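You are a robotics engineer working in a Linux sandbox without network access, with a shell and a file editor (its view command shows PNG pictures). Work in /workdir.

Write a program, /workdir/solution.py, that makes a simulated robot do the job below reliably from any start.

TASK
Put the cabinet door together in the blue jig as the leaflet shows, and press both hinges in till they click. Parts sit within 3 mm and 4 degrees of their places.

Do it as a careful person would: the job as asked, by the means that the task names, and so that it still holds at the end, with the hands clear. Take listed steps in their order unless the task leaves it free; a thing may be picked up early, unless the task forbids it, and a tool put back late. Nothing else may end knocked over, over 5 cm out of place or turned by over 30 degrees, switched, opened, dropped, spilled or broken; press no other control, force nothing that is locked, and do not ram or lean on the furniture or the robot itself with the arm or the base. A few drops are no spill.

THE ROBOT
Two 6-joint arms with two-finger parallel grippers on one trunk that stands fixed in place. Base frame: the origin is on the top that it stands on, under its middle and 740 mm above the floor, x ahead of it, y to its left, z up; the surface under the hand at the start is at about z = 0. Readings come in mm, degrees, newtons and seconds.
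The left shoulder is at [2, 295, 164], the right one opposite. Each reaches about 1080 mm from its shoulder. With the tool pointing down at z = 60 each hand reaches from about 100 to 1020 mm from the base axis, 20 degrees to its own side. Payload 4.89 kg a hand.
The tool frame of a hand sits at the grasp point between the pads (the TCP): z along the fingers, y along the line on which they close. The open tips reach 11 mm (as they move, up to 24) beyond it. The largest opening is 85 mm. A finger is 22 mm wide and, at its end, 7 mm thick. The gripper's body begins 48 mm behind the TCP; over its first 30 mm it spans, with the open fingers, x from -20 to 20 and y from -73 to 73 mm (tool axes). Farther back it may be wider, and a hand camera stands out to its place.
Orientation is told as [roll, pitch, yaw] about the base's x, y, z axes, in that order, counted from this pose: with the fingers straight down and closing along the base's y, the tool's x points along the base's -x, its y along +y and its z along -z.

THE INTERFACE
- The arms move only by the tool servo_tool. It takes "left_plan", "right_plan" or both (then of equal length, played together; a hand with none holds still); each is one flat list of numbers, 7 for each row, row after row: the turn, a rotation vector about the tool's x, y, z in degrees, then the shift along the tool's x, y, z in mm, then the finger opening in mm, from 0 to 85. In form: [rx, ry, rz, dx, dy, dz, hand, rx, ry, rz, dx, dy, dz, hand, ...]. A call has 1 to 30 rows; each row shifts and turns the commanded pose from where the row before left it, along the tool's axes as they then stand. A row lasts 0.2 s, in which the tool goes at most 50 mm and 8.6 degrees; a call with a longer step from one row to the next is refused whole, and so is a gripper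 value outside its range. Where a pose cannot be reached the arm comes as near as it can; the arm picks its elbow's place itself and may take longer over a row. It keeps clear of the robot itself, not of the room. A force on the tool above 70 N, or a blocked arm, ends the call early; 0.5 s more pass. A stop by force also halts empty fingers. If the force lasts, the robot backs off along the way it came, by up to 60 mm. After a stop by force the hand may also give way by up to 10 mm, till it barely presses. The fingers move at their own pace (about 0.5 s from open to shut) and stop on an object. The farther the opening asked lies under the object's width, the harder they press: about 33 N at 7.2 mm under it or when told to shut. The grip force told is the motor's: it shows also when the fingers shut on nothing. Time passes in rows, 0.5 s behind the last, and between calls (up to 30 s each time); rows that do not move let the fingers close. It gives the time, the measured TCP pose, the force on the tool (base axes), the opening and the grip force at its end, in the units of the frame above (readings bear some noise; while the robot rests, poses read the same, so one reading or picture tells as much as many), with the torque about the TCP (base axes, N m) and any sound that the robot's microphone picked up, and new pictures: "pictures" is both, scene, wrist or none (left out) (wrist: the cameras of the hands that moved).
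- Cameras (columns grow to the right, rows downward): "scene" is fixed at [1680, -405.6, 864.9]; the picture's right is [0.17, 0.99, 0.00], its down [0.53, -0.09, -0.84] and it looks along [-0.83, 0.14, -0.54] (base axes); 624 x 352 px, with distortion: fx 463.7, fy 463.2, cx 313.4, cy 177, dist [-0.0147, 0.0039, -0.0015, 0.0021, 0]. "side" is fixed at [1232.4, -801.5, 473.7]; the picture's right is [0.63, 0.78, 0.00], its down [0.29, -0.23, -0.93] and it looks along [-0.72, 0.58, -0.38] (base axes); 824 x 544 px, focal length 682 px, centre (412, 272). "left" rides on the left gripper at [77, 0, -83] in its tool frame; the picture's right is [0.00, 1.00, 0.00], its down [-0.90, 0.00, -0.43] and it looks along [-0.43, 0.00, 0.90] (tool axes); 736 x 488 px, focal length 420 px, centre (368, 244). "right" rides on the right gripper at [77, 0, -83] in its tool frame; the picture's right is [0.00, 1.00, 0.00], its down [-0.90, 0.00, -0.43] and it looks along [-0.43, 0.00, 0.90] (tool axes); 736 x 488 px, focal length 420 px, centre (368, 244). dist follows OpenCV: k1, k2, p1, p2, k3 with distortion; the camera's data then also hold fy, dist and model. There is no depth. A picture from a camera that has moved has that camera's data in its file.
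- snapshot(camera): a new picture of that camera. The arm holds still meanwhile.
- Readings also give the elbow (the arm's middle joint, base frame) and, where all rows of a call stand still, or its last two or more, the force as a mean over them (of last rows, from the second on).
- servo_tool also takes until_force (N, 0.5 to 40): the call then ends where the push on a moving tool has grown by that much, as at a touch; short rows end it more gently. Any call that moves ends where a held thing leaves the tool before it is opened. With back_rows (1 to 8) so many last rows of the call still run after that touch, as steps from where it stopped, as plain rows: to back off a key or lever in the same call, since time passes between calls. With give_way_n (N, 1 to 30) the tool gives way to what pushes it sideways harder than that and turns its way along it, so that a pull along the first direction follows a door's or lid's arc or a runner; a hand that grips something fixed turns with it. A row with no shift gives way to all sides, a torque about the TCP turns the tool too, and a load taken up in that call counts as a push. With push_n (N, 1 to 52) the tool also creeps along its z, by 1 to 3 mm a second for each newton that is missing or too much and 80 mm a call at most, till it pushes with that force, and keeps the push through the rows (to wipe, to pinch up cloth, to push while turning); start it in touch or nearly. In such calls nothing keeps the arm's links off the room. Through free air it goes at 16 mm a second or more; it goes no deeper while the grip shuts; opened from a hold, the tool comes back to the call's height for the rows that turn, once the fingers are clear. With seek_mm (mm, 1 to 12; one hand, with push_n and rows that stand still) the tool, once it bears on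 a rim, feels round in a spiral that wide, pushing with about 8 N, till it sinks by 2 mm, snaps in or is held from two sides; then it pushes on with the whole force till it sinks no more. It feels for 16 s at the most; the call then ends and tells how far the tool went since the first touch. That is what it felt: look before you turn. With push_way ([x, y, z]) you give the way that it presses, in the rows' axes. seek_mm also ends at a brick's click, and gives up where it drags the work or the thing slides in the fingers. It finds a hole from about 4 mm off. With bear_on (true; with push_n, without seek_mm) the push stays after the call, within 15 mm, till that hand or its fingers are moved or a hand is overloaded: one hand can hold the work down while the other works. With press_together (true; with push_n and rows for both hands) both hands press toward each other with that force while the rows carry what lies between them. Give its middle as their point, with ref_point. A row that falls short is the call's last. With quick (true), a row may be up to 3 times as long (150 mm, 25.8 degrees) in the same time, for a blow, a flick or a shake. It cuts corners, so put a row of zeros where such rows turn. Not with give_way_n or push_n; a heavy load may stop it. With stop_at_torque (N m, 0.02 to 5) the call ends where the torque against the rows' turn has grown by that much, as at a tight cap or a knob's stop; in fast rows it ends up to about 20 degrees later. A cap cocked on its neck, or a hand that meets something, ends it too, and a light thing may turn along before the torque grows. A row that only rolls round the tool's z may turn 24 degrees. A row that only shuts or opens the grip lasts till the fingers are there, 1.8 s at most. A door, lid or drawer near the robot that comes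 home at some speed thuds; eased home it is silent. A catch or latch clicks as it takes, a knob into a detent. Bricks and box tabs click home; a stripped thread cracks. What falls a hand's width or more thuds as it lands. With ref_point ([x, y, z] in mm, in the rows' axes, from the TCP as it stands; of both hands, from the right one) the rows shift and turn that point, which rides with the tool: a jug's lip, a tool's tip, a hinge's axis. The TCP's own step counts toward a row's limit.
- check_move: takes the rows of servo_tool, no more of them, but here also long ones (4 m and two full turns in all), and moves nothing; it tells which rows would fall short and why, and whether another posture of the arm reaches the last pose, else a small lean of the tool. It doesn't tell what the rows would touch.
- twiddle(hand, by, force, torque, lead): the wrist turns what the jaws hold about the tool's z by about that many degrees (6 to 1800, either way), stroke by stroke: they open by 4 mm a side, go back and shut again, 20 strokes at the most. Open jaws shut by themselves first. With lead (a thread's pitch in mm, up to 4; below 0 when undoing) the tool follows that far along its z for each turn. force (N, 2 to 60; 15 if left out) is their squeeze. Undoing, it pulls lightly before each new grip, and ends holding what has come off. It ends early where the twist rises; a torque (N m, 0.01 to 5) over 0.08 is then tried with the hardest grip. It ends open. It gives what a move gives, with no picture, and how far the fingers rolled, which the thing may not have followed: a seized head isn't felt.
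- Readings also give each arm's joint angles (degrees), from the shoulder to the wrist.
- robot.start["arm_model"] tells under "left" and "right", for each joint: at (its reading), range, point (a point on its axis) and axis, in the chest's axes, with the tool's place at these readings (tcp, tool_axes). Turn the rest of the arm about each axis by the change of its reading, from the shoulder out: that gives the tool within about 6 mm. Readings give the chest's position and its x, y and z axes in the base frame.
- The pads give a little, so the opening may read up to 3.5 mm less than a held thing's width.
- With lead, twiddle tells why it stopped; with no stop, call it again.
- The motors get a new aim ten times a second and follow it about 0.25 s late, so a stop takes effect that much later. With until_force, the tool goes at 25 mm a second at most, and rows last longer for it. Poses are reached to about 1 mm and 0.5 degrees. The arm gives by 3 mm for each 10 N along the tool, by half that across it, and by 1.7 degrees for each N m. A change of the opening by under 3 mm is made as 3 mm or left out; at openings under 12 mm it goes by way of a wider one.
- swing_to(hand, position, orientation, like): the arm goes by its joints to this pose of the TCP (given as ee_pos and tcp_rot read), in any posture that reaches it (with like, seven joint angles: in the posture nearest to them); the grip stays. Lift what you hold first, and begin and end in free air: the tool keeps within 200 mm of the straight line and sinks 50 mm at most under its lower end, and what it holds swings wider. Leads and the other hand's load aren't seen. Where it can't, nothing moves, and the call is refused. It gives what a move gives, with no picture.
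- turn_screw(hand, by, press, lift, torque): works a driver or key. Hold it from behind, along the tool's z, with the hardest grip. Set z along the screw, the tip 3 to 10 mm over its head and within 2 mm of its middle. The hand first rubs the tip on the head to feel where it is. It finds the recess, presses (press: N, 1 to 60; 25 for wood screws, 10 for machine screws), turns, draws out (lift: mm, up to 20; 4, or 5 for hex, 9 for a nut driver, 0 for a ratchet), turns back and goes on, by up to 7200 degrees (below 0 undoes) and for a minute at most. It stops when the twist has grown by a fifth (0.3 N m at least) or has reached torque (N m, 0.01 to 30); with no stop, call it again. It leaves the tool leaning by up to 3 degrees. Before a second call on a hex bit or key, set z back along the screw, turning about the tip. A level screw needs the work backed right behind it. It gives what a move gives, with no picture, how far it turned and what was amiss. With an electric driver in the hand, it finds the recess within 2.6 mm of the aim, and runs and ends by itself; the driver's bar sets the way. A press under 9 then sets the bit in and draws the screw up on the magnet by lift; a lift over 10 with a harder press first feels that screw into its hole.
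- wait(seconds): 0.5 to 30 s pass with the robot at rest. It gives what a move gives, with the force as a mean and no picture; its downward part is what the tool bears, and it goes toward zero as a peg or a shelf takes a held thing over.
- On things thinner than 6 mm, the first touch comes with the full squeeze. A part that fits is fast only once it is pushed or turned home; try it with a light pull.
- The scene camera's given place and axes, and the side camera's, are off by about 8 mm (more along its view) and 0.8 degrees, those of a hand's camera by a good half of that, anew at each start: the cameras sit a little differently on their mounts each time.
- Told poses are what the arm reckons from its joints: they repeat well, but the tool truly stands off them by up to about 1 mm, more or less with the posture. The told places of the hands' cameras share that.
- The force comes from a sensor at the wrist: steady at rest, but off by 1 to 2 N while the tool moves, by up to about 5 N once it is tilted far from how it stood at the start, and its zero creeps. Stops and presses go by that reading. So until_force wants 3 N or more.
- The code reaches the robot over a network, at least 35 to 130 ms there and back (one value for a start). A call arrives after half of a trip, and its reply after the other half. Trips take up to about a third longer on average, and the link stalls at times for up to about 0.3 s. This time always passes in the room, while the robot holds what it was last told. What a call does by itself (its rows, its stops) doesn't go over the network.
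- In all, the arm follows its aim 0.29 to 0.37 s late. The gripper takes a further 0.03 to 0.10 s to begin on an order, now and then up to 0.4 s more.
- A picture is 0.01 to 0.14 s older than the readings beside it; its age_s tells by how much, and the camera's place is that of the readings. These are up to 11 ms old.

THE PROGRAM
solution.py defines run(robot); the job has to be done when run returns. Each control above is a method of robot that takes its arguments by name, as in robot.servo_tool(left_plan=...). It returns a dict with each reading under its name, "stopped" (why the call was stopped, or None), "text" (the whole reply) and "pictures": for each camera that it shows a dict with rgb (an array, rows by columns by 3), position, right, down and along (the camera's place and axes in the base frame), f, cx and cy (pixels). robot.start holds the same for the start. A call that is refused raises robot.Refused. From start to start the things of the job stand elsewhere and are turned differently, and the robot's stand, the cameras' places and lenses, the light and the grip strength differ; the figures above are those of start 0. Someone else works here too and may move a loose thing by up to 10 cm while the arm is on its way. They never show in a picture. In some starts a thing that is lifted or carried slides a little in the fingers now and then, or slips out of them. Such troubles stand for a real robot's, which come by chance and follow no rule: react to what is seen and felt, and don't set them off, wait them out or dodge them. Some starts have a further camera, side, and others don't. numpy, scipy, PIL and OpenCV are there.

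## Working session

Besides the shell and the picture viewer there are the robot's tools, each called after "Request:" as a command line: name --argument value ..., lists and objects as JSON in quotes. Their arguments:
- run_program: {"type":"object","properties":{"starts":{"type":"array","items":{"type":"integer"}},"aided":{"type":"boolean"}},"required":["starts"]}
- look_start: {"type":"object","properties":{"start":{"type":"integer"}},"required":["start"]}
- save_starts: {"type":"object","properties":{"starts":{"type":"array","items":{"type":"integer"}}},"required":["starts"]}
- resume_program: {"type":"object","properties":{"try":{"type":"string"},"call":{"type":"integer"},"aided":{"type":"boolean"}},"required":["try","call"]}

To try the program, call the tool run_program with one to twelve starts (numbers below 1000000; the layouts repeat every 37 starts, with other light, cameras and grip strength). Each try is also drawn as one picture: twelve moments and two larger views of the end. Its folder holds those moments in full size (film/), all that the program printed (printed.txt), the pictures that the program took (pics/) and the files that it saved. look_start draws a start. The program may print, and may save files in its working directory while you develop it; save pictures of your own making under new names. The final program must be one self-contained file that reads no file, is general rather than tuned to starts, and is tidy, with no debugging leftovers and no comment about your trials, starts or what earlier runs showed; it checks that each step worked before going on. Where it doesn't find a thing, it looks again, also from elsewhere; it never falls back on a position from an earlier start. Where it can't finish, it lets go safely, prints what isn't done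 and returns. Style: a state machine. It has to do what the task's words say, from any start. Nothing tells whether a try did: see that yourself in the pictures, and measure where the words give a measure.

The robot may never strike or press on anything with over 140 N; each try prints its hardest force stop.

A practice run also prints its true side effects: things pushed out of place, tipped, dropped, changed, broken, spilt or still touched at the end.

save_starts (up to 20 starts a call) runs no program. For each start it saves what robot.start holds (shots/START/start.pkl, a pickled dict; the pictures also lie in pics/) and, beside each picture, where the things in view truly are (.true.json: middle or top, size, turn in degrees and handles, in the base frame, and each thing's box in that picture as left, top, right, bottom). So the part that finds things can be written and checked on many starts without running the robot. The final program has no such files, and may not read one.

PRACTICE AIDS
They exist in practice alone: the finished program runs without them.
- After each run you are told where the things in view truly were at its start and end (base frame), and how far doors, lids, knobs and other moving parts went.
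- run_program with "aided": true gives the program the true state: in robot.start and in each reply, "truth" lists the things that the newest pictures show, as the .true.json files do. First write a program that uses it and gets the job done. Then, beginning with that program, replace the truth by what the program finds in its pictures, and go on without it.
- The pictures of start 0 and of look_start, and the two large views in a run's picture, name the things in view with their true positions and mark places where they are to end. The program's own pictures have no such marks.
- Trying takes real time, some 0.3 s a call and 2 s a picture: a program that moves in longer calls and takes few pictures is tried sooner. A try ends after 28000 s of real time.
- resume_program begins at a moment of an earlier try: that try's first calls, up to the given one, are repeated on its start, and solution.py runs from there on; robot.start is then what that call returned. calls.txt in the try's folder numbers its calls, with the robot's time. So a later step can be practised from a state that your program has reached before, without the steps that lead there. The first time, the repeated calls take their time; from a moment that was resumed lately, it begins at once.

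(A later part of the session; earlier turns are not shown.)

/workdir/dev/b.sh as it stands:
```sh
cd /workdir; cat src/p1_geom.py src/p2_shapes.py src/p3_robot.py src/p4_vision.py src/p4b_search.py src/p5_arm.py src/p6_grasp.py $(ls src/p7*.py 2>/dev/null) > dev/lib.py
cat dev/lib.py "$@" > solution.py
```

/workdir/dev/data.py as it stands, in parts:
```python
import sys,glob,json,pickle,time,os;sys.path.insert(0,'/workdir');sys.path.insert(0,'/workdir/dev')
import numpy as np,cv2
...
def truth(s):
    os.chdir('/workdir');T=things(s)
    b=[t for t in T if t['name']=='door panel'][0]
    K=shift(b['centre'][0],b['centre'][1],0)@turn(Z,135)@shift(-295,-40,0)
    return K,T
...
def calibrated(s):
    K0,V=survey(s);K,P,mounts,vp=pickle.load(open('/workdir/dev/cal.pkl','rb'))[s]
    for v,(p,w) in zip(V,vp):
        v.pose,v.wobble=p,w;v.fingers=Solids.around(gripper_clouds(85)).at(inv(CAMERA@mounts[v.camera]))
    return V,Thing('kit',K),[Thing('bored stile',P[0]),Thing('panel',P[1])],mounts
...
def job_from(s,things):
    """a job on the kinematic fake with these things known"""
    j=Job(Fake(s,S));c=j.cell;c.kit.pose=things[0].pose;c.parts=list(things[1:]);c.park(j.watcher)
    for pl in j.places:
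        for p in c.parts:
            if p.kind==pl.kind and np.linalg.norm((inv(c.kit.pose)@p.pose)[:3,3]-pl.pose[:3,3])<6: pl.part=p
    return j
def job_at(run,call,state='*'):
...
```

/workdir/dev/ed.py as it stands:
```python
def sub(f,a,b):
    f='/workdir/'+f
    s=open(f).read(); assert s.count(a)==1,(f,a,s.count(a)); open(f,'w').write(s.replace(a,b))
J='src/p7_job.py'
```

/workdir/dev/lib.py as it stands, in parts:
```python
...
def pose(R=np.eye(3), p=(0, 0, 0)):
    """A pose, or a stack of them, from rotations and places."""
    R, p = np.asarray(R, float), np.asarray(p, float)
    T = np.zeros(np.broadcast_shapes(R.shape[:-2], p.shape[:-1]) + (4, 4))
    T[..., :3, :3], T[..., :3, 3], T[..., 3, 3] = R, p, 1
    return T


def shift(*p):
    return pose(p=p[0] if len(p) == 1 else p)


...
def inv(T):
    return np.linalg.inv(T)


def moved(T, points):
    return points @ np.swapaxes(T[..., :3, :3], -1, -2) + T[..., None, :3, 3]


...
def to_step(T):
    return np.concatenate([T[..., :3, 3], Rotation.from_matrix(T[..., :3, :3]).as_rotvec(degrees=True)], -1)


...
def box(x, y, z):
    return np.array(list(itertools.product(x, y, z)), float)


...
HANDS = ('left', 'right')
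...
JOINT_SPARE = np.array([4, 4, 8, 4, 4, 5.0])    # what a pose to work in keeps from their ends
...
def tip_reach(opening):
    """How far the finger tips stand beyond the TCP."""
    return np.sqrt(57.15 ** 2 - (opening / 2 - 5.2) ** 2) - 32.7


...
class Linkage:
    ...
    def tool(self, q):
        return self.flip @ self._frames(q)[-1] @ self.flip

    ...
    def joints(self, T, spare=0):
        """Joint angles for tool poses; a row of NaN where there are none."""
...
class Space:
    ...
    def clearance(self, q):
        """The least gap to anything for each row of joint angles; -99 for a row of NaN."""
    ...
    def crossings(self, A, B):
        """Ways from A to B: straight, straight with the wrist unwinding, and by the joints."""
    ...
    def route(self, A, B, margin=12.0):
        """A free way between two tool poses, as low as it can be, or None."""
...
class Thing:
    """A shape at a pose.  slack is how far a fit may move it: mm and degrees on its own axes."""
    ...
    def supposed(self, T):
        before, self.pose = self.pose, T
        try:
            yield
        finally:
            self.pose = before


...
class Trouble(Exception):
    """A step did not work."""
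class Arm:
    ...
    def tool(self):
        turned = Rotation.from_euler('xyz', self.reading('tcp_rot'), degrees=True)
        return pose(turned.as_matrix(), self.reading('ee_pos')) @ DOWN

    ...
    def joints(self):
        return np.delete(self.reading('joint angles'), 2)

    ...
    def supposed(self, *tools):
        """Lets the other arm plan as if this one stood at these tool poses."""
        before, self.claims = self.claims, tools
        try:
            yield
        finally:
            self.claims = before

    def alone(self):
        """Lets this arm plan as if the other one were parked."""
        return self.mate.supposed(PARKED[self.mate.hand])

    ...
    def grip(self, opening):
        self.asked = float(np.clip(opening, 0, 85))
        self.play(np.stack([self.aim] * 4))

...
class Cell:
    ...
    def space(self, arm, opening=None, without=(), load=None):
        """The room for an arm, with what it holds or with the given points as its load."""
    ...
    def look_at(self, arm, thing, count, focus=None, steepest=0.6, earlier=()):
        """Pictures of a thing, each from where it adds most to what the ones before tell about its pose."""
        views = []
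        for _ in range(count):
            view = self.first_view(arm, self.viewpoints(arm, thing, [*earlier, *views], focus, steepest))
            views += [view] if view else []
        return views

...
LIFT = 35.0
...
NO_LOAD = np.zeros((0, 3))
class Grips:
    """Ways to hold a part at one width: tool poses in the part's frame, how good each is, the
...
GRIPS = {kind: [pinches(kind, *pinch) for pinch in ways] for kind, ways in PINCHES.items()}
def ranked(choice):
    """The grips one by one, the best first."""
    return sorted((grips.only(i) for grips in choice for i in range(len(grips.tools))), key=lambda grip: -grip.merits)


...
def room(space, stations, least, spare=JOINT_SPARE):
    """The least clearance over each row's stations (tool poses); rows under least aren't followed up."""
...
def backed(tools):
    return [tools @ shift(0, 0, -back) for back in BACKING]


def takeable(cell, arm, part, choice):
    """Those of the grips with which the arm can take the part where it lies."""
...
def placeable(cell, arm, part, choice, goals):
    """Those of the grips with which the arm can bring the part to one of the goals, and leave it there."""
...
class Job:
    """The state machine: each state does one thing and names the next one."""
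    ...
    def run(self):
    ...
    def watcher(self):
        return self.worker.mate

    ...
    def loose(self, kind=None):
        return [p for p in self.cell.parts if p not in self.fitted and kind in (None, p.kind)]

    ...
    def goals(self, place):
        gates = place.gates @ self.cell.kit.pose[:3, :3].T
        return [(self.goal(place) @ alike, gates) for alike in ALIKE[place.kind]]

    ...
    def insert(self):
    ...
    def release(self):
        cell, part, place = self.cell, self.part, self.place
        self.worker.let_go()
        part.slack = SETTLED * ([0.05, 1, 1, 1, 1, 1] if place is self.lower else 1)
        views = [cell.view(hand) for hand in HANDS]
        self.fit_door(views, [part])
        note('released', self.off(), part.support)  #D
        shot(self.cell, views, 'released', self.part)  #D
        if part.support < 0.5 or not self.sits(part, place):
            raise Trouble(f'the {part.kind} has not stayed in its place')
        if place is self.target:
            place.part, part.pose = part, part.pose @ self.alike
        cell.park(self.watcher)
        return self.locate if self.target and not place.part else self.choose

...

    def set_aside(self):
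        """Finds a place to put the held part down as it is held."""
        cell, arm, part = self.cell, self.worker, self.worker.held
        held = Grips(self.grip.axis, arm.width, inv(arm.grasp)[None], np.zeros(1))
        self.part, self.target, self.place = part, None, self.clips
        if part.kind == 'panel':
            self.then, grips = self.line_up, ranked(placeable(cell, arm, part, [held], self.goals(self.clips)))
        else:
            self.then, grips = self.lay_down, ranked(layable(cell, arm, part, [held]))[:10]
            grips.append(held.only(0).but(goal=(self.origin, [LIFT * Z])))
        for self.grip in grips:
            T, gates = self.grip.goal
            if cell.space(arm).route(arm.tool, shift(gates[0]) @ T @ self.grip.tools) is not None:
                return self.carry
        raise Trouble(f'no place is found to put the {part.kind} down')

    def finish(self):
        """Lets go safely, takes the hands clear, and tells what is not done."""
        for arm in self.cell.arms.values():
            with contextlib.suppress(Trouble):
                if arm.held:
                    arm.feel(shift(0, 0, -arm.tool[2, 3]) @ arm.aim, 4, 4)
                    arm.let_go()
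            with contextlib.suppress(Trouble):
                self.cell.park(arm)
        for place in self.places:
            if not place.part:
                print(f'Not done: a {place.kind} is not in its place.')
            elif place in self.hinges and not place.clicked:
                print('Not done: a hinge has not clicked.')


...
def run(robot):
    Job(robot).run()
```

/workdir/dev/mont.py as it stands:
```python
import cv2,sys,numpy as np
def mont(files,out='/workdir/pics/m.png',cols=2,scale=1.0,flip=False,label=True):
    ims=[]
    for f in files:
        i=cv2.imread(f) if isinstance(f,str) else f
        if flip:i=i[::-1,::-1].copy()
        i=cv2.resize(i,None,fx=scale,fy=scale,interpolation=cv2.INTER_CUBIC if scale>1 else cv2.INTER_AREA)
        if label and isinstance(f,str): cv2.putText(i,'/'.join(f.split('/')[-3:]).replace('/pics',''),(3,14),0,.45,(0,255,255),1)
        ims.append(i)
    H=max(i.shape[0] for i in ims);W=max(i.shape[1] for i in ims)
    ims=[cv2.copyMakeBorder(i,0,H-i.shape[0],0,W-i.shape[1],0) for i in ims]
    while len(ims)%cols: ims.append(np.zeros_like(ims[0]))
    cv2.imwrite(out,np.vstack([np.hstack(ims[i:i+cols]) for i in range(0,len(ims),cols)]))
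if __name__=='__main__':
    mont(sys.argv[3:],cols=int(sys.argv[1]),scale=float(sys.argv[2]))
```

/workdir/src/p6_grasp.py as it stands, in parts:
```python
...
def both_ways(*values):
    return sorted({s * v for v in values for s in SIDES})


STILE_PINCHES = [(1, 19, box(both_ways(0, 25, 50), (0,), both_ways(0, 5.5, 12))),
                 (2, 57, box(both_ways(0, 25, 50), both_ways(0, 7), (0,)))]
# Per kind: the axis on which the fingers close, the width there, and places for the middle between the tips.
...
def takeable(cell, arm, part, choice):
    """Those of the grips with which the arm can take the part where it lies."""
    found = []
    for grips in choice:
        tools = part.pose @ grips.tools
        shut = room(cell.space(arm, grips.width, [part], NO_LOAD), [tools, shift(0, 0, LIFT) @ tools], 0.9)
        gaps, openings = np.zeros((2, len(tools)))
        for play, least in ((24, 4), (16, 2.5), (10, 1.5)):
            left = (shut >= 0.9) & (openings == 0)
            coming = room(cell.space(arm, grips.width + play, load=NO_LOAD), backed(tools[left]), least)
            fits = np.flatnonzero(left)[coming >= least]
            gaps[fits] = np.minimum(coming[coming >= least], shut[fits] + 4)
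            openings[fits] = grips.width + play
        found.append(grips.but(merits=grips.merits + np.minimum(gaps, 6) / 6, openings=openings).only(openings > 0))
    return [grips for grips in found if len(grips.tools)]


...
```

```bash
cd /workdir; cat > dev/t3.py <<'EOF'
from data import *
j=job_at('020_start1',554,'set_aside');c=j.cell;arm=j.worker;part=arm.held
held=Grips(j.grip.axis,arm.width,inv(arm.grasp)[None],np.zeros(1))
T,gates=j.goals(j.clips)[3]
B=shift(gates[0])@T@held.tools[0]
sp=c.space(arm)
q=arm.linkage.joints(np.stack([arm.tool,B]));print(q,sp.clearance(q), j.watcher.is_parked)
for w in sp.crossings(shift(0,0,400-arm.tool[2,3])@arm.tool,shift(0,0,400-B[2,3])@B):
    print(None if w is None else sp.clearance(w[::6]))
t=time.time();print(sp.route(arm.tool,B) is not None,time.time()-t)
print(ranked(placeable(c,arm,part,[held],j.goals(j.clips))))
EOF
python3 dev/t3.py; sed -n 1,56p runs/020_start8/printed.txt | cut -c1-220
```

```text
[[   4.61    3.76   90.18   84.73   78.92 -132.05]
 [  58.71   10.36  111.81  114.14  118.16  105.78]] [12.58 25.  ] True
None
[62.73 59.81 60.66 59.39 59.09 58.7  58.34 58.1  57.95 60.06 62.77 70.98 80.17 87.6 ]
[62.73 62.3  62.18 62.03 59.06 56.27 54.87 56.75 59.02 58.45 62.35 64.86 76.36 87.6 ]
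True 0.27897071838378906
[]
STATE survey 0.00 0
kit [ 497.38 -152.22   -0.35    0.01    0.06  135.  ] 0.86 [array([-1.15,  3.63, -9.83, -0.21,  0.11,  0.16]), array([ -0.76,   4.27, -17.04,  -0.17,  -0.14,  -0.15])]
bores [-567.96   -0.    -44.04   42.33]
   panel [295.2  40.1  73.9] x [-1.  0. -0.] up [-0.   -0.01  1.  ] sup 0.94 834 cover 0
   plain stile [ 299.4 -197.8   10. ] x [ 1.    0.01 -0.  ] up [-0.    1.    0.02] sup 0.97 916 cover 0
   bored stile [  -0.  -124.6   41. ] x [ 1. -0. -0.] up [-0.  0.  1.] sup 0.92 1128 cover 0
   rail [-234.1 -158.1   21.8] x [ 0.15  0.99 -0.02] up [-0.02 -1.    0.  ] sup 0.92 951 cover 0
   rail [-437.6  -79.4   17.8] x [-0.08  1.   -0.01] up [-0.01  0.99  0.15] sup 0.93 930 cover 0
   hinge [ 235.1 -109.9   27.2] x [-0.  1.  0.] up [0. 0. 1.] sup 0.85 1488 cover 0
   hinge [415.5 -65.8  23.1] x [ 0.77  0.51 -0.38] up [-0.38  0.22  0.9 ] sup 0.78 1104 cover 0
STATE choose 51.90 22
choose plain stile [0.] [ 0.  40.  52.5]
STATE locate 51.90 22
   plain stile [ 299.2 -197.4    9.2] x [1.   0.01 0.01] up [ 0.01  1.   -0.  ] sup 0.93 594 cover 1.00
STATE plan 94.30 27
plan: no grip is found for the plain stile
STATE recover 94.30 27
STATE survey 94.30 27
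kit [ 497.24 -152.25   -0.17    0.      0.04  135.  ] 0.85 [array([ -1.18,   3.79, -10.22,  -0.17,   0.13,   0.15]), array([ -0.44,   4.15, -17.38,  -0.17,  -0.17,  -0.17])]
   panel [295.1  40.1  74.2] x [-1. -0. -0.] up [-0. -0.  1.] sup 0.95 793 cover 0
   plain stile [ 299.7 -197.7   10. ] x [ 1.    0.01 -0.  ] up [-0.    1.    0.02] sup 0.93 659 cover 0
   bored stile [  -0.1 -124.6   41.1] x [ 1. -0. -0.] up [-0. -0.  1.] sup 0.96 973 cover 0
   rail [-234.1 -158.1   22. ] x [ 0.15  0.99 -0.01] up [-0.01 -1.    0.  ] sup 0.90 1038 cover 0
   rail [-437.4  -79.5   18.2] x [-0.08  1.   -0.01] up [-0.01  0.99  0.15] sup 0.91 929 cover 0
   hinge [ 235.1 -109.8   27.2] x [0. 1. 0.] up [0.   0.01 1.  ] sup 0.86 1317 cover 0
   hinge [415.6 -65.6  23.2] x [ 0.77  0.51 -0.37] up [-0.37  0.22  0.9 ] sup 0.80 1093 cover 0
STATE choose 149.20 49
choose plain stile [0.] [ 0.  40.  52.5]
STATE locate 149.20 49
   plain stile [ 298.8 -197.8    8.5] x [1.   0.01 0.01] up [ 0.01 -1.    0.02] sup 0.87 401 cover 1.00
STATE plan 183.50 55
plan right hand_over 1.96 81.00 [-25.   -19.48   0.  ] [0. 1. 0.] [-1.  0.  0.] [ 84.21 -98.45 316.35 -73.28  63.61 -64.07]
STATE take 183.50 55
there plain stile 1.00 98.00 1.00 [ 0.   -1.25  0.27  0.   -0.03  0.21]
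there plain stile 1.00 62.00 1.00 [-0.   -1.2   0.36  0.01 -0.01  0.25]
gripped 56.90 [-0.2  0.6  0.9] [ 0.26 -0.56 -0.07 -0.06  0.15 -0.06]
lifted 56.90 [ 0.6  0.5 -2.8]
STATE carry 209.60 63
STATE hand_over 214.80 64
measured [-0.58 -1.97 -0.05 -1.31 -0.13  0.33] sup 0.59 680 kit 0.90
measured [-0.51 -1.89 -0.11 -1.32 -0.13  0.34] sup 0.60 881 kit 0.89
STATE take 240.90 72
there plain stile 0.51 180.67 0.00 [ 0.48 -0.14  0.23  0.03 -0.46  0.  ]
again the plain stile has moved
STATE locate 248.50 75
   plain stile [ 84.4 -98.3 317.2] x [ 0.13 -0.99  0.01] up [0.01 1.   0.01] sup 0.92 514 cover 1.00
STATE plan 262.60 81
plan left hand_over 2.31 81.00 [-25.    12.48   0.  ] [-0. -1.  0.] [-1.  0.  0.] [187.37 -85.07 314.66  29.43 -32.95 -68.88]
STATE take 274.50 82
take: no free way for the left arm
STATE recover 276.20 83
STATE set_aside 281.40 84
set_aside: no place is found to put the plain stile down
STATE recover 281.40 84
STATE set_aside 281.40 84
set_aside: no place is found to put the plain stile down
```

```bash
cd /workdir; cat > dev/t3.py <<'EOF'
from data import *
j=job_at('020_start1',554,'set_aside');c=j.cell;arm=j.worker;part=arm.held
held=Grips(j.grip.axis,arm.width,inv(arm.grasp)[None],np.zeros(1))
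T,gates=j.goals(j.clips)[3]
sp=c.space(arm,held.width+14,[part],NO_LOAD)
for b in backed(T@held.tools): q=arm.linkage.joints(b,JOINT_SPARE);print(q,sp.clearance(q))
sp=c.space(arm,held.width,[part],NO_LOAD)
for g in [np.zeros(3),*gates]: q=arm.linkage.joints(shift(g)@T@held.tools,JOINT_SPARE);print(q,sp.clearance(q))
print(placeable(c,arm,part,[held],j.goals(j.clips)))
EOF
python3 dev/t3.py
```

```text
[[ 58.71  14.69 115.27 121.92 118.16 105.78]] [44.9]
[[ 59.03  14.35 114.69 120.83 118.12 106.14]] [48.48]
[[ 59.46  13.91 113.9  119.38 118.05 106.62]] [50.48]
[[ 59.98  13.4  112.88 117.58 117.98 107.21]] [-2.66]
[[ 60.71  12.76 111.41 115.08 117.86 108.02]] [-6.78]
[[ 61.84  11.92 108.97 111.22 117.68 109.28]] [-10.46]
[[ 58.71  14.69 115.27 121.92 118.16 105.78]] [44.9]
[[ 58.71  10.36 111.81 114.14 118.16 105.78]] [88.1]
[[ 58.71  12.24 113.51 117.71 118.16 105.78]] [65.19]
[]
```

```bash
cd /workdir; cat > dev/edit3.py <<'EOF'
import sys,re; sys.path.insert(0,'/workdir/dev')
from ed import *
between(J,"    def set_aside(self):","    def finish(self):",'''    def set_aside(self):
        """Finds a way to be rid of the held part: to put it down, to hand it over, or to put it back."""
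        cell, arm, part = self.cell, self.worker, self.part
        held = [Grips(self.grip.axis, arm.width, inv(arm.grasp)[None], np.zeros(1))]
        options = [(self.clips, self.line_up, placeable, self.goals(self.clips))] * (part.kind == 'panel')
        options += [(None, self.lay_down, layable, []),
                    (self.target, self.hand_over, passable, self.goals(self.target) if self.target else []),
                    (None, self.lay_down, placeable, [(self.origin, [LIFT * Z])])]
        for self.place, self.then, able, goals in options:
            for self.grip in ranked(able(cell, arm, part, held, goals))[:10]:
                T, gates = self.grip.goal
                if cell.space(arm).route(arm.tool, shift(gates[0]) @ T @ self.grip.tools) is not None:
                    return self.carry
        raise Trouble(f'no place is found to put the {part.kind} down')

''')
sub(J,"return self.locate if self.target and not place.part else self.choose","return self.choose if place.part or self.in_doubt or not self.target else self.locate")
EOF
cat >> dev/ed.py <<'EOF'
def between(f,a,b,new):
    s=open('/workdir/'+f).read(); assert s.count(a)==1 and s.count(b)>=1,(a,b,s.count(a),s.count(b))
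    i=s.index(a); j=s.index(b,i); open('/workdir/'+f,'w').write(s[:i]+new+s[j:])
EOF
python3 dev/edit3.py; sh dev/b.sh dev/dbg.py; cat lay.py | head -30; python3 - <<'EOF'
import sys; sys.path.insert(0,'/workdir/dev')
from data import *
for s in (13,):
    K,T=truth(s)
    for t in T: print(t)
EOF
ls dev/*.pkl
```

```text
import json,glob,numpy as np,pickle,sys
def things(s):
    T={}
    for f in glob.glob(f'shots/{s}/pics/*.true.json'):
        for t in json.load(open(f))['things']:
            T[(t['name'],tuple(t['centre']))]=t
    return list(T.values())
if __name__=='__main__':
  for s in range(int(sys.argv[1]),int(sys.argv[2])):
    T=things(s); st=pickle.load(open(f'shots/{s}/start.pkl','rb'))
    b=([t for t in T if t['name']=='door kit board']+[dict(centre=[534,-187,17],yaw=135,size='??')])[0]
    j=([t for t in T if t['name']=='door jig']+[dict(centre=0,yaw=0)])[0]
    print('---',s,list(st['pictures']),'board',b['centre'],b['yaw'],b['size'],'jig',j['centre'],j['yaw'],'L',st['left_ee_pos'],'R',st['right_ee_pos'], 'scene',st['pictures']['scene']['position'])
    a=np.radians(b['yaw']);R=np.array([[np.cos(a),np.sin(a)],[-np.sin(a),np.cos(a)]])
    for t in sorted(T,key=lambda t:t['name']):
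        if t is b: continue
        p=R@(np.array(t['centre'][:2])-b['centre'][:2])
        print('   %-15s %7.0f %7.0f z %4.0f yaw %5.0f tilt %3.0f'%(t['name'],*p,t['centre'][2],(t['yaw']-b['yaw']+180)%360-180,t['tilt']),t['size'],t['foot_top_z'],{k:v for k,v in t.items() if k not in('name','centre','size','yaw','tilt','foot_top_z','box')} or '')
{'name': 'plain stile', 'centre': [498.0, -129.0, 41.0], 'size': [300.0, 19.0, 57.0], 'yaw': -47.0, 'tilt': 0, 'foot_top_z': [12.0, 69.0], 'box': [89, 0, 291, 199]}
{'name': 'tenoned rail', 'centre': [540.0, -263.0, 50.0], 'size': [57.0, 19.0, 124.0], 'yaw': -45.0, 'tilt': 55, 'foot_top_z': [7.0, 94.0], 'box': [0, 52, 139, 169]}
{'name': 'tenoned rail', 'centre': [794.0, -433.0, 25.0], 'size': [57.0, 19.0, 124.0], 'yaw': 67.0, 'tilt': 102, 'foot_top_z': [-2.0, 51.0], 'box': [0, 300, 34, 376]}
{'name': 'door panel', 'centre': [226.0, -7.0, 74.0], 'size': [203.0, 6.0, 123.0], 'yaw': 135.0, 'tilt': 0, 'foot_top_z': [12.0, 135.0]}
{'name': 'bored stile', 'centre': [551.0, -99.0, 41.0], 'size': [300.0, 57.0, 19.0], 'yaw': -45.0, 'tilt': 90, 'foot_top_z': [12.0, 69.0], 'box': [139, 0, 375, 254]}
{'name': 'press-in hinge', 'centre': [358.0, 40.0, 29.0], 'size': [62.0, 82.0, 29.0], 'yaw': -45.0, 'tilt': 0, 'foot_top_z': [15.0, 44.0]}
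{'name': 'press-in hinge', 'centre': [253.0, 115.0, 29.0], 'size': [62.0, 82.0, 29.0], 'yaw': 14.0, 'tilt': 5, 'foot_top_z': [10.0, 48.0]}
{'name': 'door jig', 'centre': [414.0, -237.0, 119.0], 'size': [350.0, 125.0, 214.0], 'yaw': 135.0, 'tilt': 0, 'foot_top_z': [12.0, 226.0], 'box': [0, 0, 151, 157]}
{'name': 'door leaflet', 'centre': [487.0, -609.0, 133.0], 'size': [420.0, 193.0, 265.0], 'yaw': 136.0, 'tilt': 0, 'foot_top_z': [0.0, 265.0]}
{'name': 'door kit board', 'centre': [463.0, -187.0, 17.0], 'size': [820.0, 320.0, 34.0], 'yaw': 135.0, 'tilt': 0, 'foot_top_z': [0.0, 34.0], 'box': [0, 0, 424, 373]}
dev/cal.pkl
dev/m1.pkl
dev/m1b.pkl
dev/parts.pkl
```

```bash
cd /workdir; cat > dev/dry.py <<'EOF'
"""dry run of the whole job on the kinematic fake: dry.py start..."""
from data import *
import fake
def layout(s):
    fs=sorted(glob.glob(f'/workdir/runs/*_start{s}/s*_choose.pkl'),key=lambda f:(-int(f.split('/')[3][:3]),f))
    fs=[f for f in fs if not any(i is not None for i in pickle.load(open(f,'rb'))['fitted'])]
    if fs:
        d=pickle.load(open(fs[0],'rb'));return [Thing('kit',d['kit'])]+[Thing(*p) for p in d['parts']]
    V,kit,_,_=calibrated(s)
    return [kit]+[Thing(*p) for p in pickle.load(open('/workdir/dev/parts.pkl','rb'))[s]]
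def dry(s,things,verbose=False):
    j=job_from(s%37 if s%37<27 else 0,things);c=j.cell;j.in_doubt=False
    S.CALLS=[0];S.dump=lambda *a:0;log=[]
    def note(*a):
        if a[0]=='plan': log.append(f'{j.part.kind}:{a[1][0]}:{a[2]}:{a[3]:.1f}')
        if a[0] in('again',): log.append(str(a))
        if verbose: print(*a)
    S.note=note
    st=c.robot.servo_tool
    def servo(**kw):
        r=st(**kw)
        for h in HANDS:
            if h+'_plan' in kw and kw[h+'_plan'][-1]==0: r[h+'_opening']=(j.grip.width-.5) if c.arms[h].held is None else c.arms[h].width
        return r
    c.robot.servo_tool=servo
    j.is_there=lambda *a:True
    j.fit_door=lambda *a:None
    j.review_door=lambda *a:None
    def locate():
        assert len(c.look_at(j.worker,j.part,2))==2 or log.append('FEWVIEWS') or 1
        return j.plan
    j.locate=locate
    def measure(count,focus=None,ahead=()):
        with j.worker.supposed(j.worker.tool,*ahead):
            if not c.look_at(j.watcher,j.part,count,focus,0.1): log.append('NOVIEW')
    j.measure=measure
    def release():
        j.part.support=1;j.part.pose=j.home;j.worker.grasp=inv(j.worker.tool)@j.home
        return Job.release(j)
    j.release=release
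    def press():
        c.clicks=5;return Job.press(j)
    j.press=press
    def survey():
        if log: raise KeyError
        return j.choose
    j.survey=survey
    t=time.time()
    try: j.run()
    except KeyError: log.append('GAVE UP')
    print(s,'%.0fs cpu, %.0fs robot'%(time.time()-t,c.readings['time_s']),' '.join(log),flush=True)
if __name__=='__main__':
    for s in map(int,sys.argv[1:]): dry(s,layout(s))
EOF
python3 - <<'EOF'
import pickle
d=pickle.load(open('/workdir/dev/parts.pkl','rb'));print(d.keys(),[type(x) for x in d[0]], [x[0] for x in d[0]] if isinstance(d[0],list) else d[0])
EOF
cd dev; export OMP_NUM_THREADS=1 OPENBLAS_NUM_THREADS=1; timeout 500 python3 dry.py 1 & timeout 500 python3 dry.py 8; wait
```

```text
dict_keys([0, 1, 2, 4, 5, 8, 13, 16, 19, 23, 25, 26]) [<class 'tuple'>, <class 'tuple'>, <class 'tuple'>, <class 'tuple'>, <class 'tuple'>, <class 'tuple'>, <class 'tuple'>] ['bored stile', 'panel', 'plain stile', 'rail', 'rail', 'hinge', 'hinge']
plan: no grip is found for the plain stile
Not done: a plain stile is not in its place.
Not done: a rail is not in its place.
Not done: a rail is not in its place.
Not done: a panel is not in its place.
Not done: a bored stile is not in its place.
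Not done: a hinge is not in its place.
Not done: a hinge is not in its place.
8 2s cpu, 18s robot 
1 30s cpu, 670s robot plain stile:r:line_up:4.3 rail:r:line_up:3.8 rail:r:line_up:2.5 rail:r:line_up:4.2 panel:r:line_up:4.6 bored stile:r:line_up:4.9 hinge:r:line_up:2.5 hinge:r:line_up:2.1
```

```bash
cd /workdir/dev; cat > t3.py <<'EOF'
from dry import *
j=job_from(8,layout(8));c=j.cell
part=j.loose('plain stile')[0];print(to_step(inv(c.kit.pose)@part.pose), moved(inv(c.kit.pose)@part.pose,part.shape.corners).min(0),moved(inv(c.kit.pose)@part.pose,part.shape.corners).max(0))
for arm in c.arms.values():
    with arm.alone():
        tk=takeable(c,arm,part,GRIPS[part.kind]);print(arm.hand,[(g.axis,len(g.tools)) for g in tk])
        g=GRIPS[part.kind][1];tools=part.pose@g.tools
        sh=room(c.space(arm,g.width,[part],NO_LOAD),[tools],-50);o=np.argsort(-sh)[:6];print(sh[o]);print([(g.tools[i]@shift(0,0,tip_reach(57)))[:3,3].round(1) for i in o])
        for play in (24,16,10): print(play,room(c.space(arm,g.width+play,load=NO_LOAD),backed(tools[o]),-50))
        print('fit',[(g.axis,len(g.tools)) for g in placeable(c,arm,part,GRIPS[part.kind],j.goals(j.lower))])
print(g.tools[:,:3,3][:,1].round(0).max(), np.unique((g.tools@shift(0,0,tip_reach(57)))[:,1,3].round(1)))
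EOF
python3 t3.py
```

```text
[ 299.43 -197.77   10.03   88.68    0.35    0.35] [ 149.21 -227.65   -0.14] [ 449.65 -167.88   20.21]
left []
[2.23 2.23 2.04 2.04 1.84 1.84]
[array([-50.,   0.,   0.]), array([-50.,   0.,   0.]), array([-25.,   0.,   0.]), array([-25.,   0.,   0.]), array([0., 0., 0.]), array([0., 0., 0.])]
24 [3.28 3.28 3.09 3.09 2.89 2.89]
16 [1.08 1.08 1.08 1.08 1.08 1.08]
10 [-0.68 -0.68 -0.69 -0.69 -0.69 -0.69]
fit [(1, 20), (1, 20)]
right []
[2.23 2.23 2.04 2.04 1.84 1.84]
[array([-50.,   0.,   0.]), array([-50.,   0.,   0.]), array([-25.,   0.,   0.]), array([-25.,   0.,   0.]), array([0., 0., 0.]), array([0., 0., 0.])]
24 [3.28 3.28 3.09 3.09 2.89 2.89]
16 [1.08 1.08 1.08 1.08 1.08 1.08]
10 [-0.68 -0.68 -0.69 -0.69 -0.69 -0.69]
fit [(1, 42), (1, 42)]
19.0 [-7.  0.  7.]
```

View /workdir/shots/8/pics/000_scene.png

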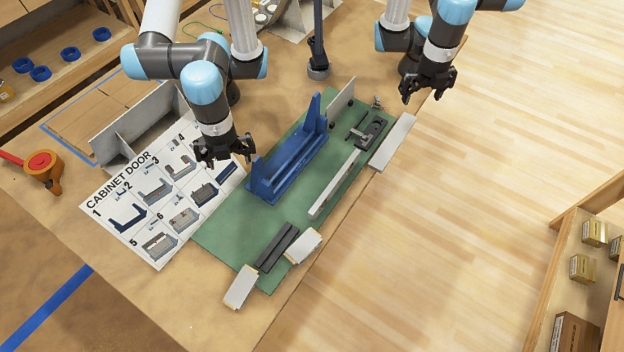

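```bash
cd /workdir; python3 - <<'EOF'
import sys; sys.path.insert(0,'dev')
from ed import *
R='src/p6_grasp.py'
sub(R,"(2, 57, box(both_ways(0, 25, 50), both_ways(0, 7), (0,)))","(2, 57, box(both_ways(0, 25, 50), both_ways(0, 3, 5.5), (0,)))")
sub(R,"((24, 4), (16, 2.5), (10, 1.5))","((24, 4), (16, 2.5), (24, 2.5), (10, 1.5))")
EOF
sh dev/b.sh dev/dbg.py; cd dev; export OMP_NUM_THREADS=1 OPENBLAS_NUM_THREADS=1; timeout 560 python3 dry.py 8 0 2 4 5 13 > /tmp/a.txt 2>&1 & timeout 560 python3 dry.py 16 19 23 25 26 >/tmp/b.txt 2>&1; wait; grep -v "Not done" /tmp/a.txt /tmp/b.txt -h
```

```text
8 37s cpu, 685s robot plain stile:r:hand_over:5.3 rail:r:line_up:3.3 rail:r:line_up:2.5 panel:r:line_up:4.6 bored stile:r:line_up:4.9 hinge:r:line_up:2.3 hinge:l:lay_down:7.7 hinge:l:line_up:2.8
0 25s cpu, 671s robot plain stile:r:line_up:4.3 rail:r:line_up:3.5 rail:r:line_up:2.7 rail:r:line_up:4.2 panel:r:line_up:4.6 bored stile:r:line_up:4.9 hinge:r:line_up:3.0 hinge:r:line_up:1.7
2 39s cpu, 645s robot plain stile:r:line_up:4.3 rail:r:line_up:3.9 rail:r:line_up:2.3 panel:r:line_up:4.6 bored stile:r:line_up:4.9 hinge:r:line_up:3.0 hinge:l:lay_down:7.8 hinge:l:line_up:2.8
4 31s cpu, 633s robot plain stile:r:line_up:4.3 rail:r:line_up:2.5 rail:r:line_up:2.4 panel:r:line_up:4.6 bored stile:r:line_up:4.9 hinge:r:line_up:2.3 hinge:r:lay_down:8.0 hinge:r:line_up:2.3
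5 28s cpu, 683s robot plain stile:r:line_up:4.3 rail:r:line_up:3.9 rail:r:line_up:2.4 rail:r:line_up:4.2 panel:r:line_up:4.6 bored stile:r:line_up:4.9 hinge:r:line_up:2.3 hinge:r:lay_down:6.8 hinge:r:line_up:2.3
13 29s cpu, 593s robot rail:r:lay_down:9.9 plain stile:r:line_up:4.3 rail:r:line_up:3.8 rail:r:line_up:3.1 panel:r:line_up:4.6 bored stile:r:line_up:4.9 hinge:r:line_up:3.1 hinge:r:line_up:2.3
16 28s cpu, 583s robot plain stile:r:line_up:4.3 rail:r:line_up:3.9 rail:r:line_up:2.5 panel:r:line_up:4.6 bored stile:r:line_up:4.9 hinge:r:line_up:2.6 hinge:r:line_up:1.6
19 25s cpu, 627s robot plain stile:r:line_up:4.3 rail:r:line_up:3.8 rail:r:line_up:3.5 rail:r:line_up:4.2 panel:r:line_up:4.6 bored stile:r:line_up:4.9 hinge:r:line_up:2.3 hinge:l:line_up:2.4
23 27s cpu, 633s robot plain stile:r:line_up:4.3 rail:r:line_up:3.9 rail:r:line_up:2.5 panel:r:line_up:4.6 bored stile:r:line_up:4.9 hinge:r:line_up:2.3 hinge:r:lay_down:7.4 hinge:r:line_up:2.3
25 28s cpu, 615s robot plain stile:r:line_up:4.3 rail:r:line_up:3.8 rail:r:line_up:2.5 panel:r:line_up:4.6 bored stile:r:line_up:4.9 hinge:r:line_up:2.3 hinge:r:lay_down:6.8 hinge:r:line_up:2.3
26 31s cpu, 649s robot plain stile:r:line_up:4.3 rail:r:line_up:3.5 rail:r:line_up:2.5 panel:r:line_up:4.6 bored stile:r:line_up:4.9 hinge:r:line_up:1.3 hinge:l:hand_over:4.6
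```

```bash
cd /workdir; (while true; do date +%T; free -m | sed -n 2p; uptime; sleep 120; done > /tmp/mem.txt 2>&1 &) ; tail -5 solution.py
```

```text
    def once():
        del job.survey
        return first
    job.survey = once
    job.run()
```

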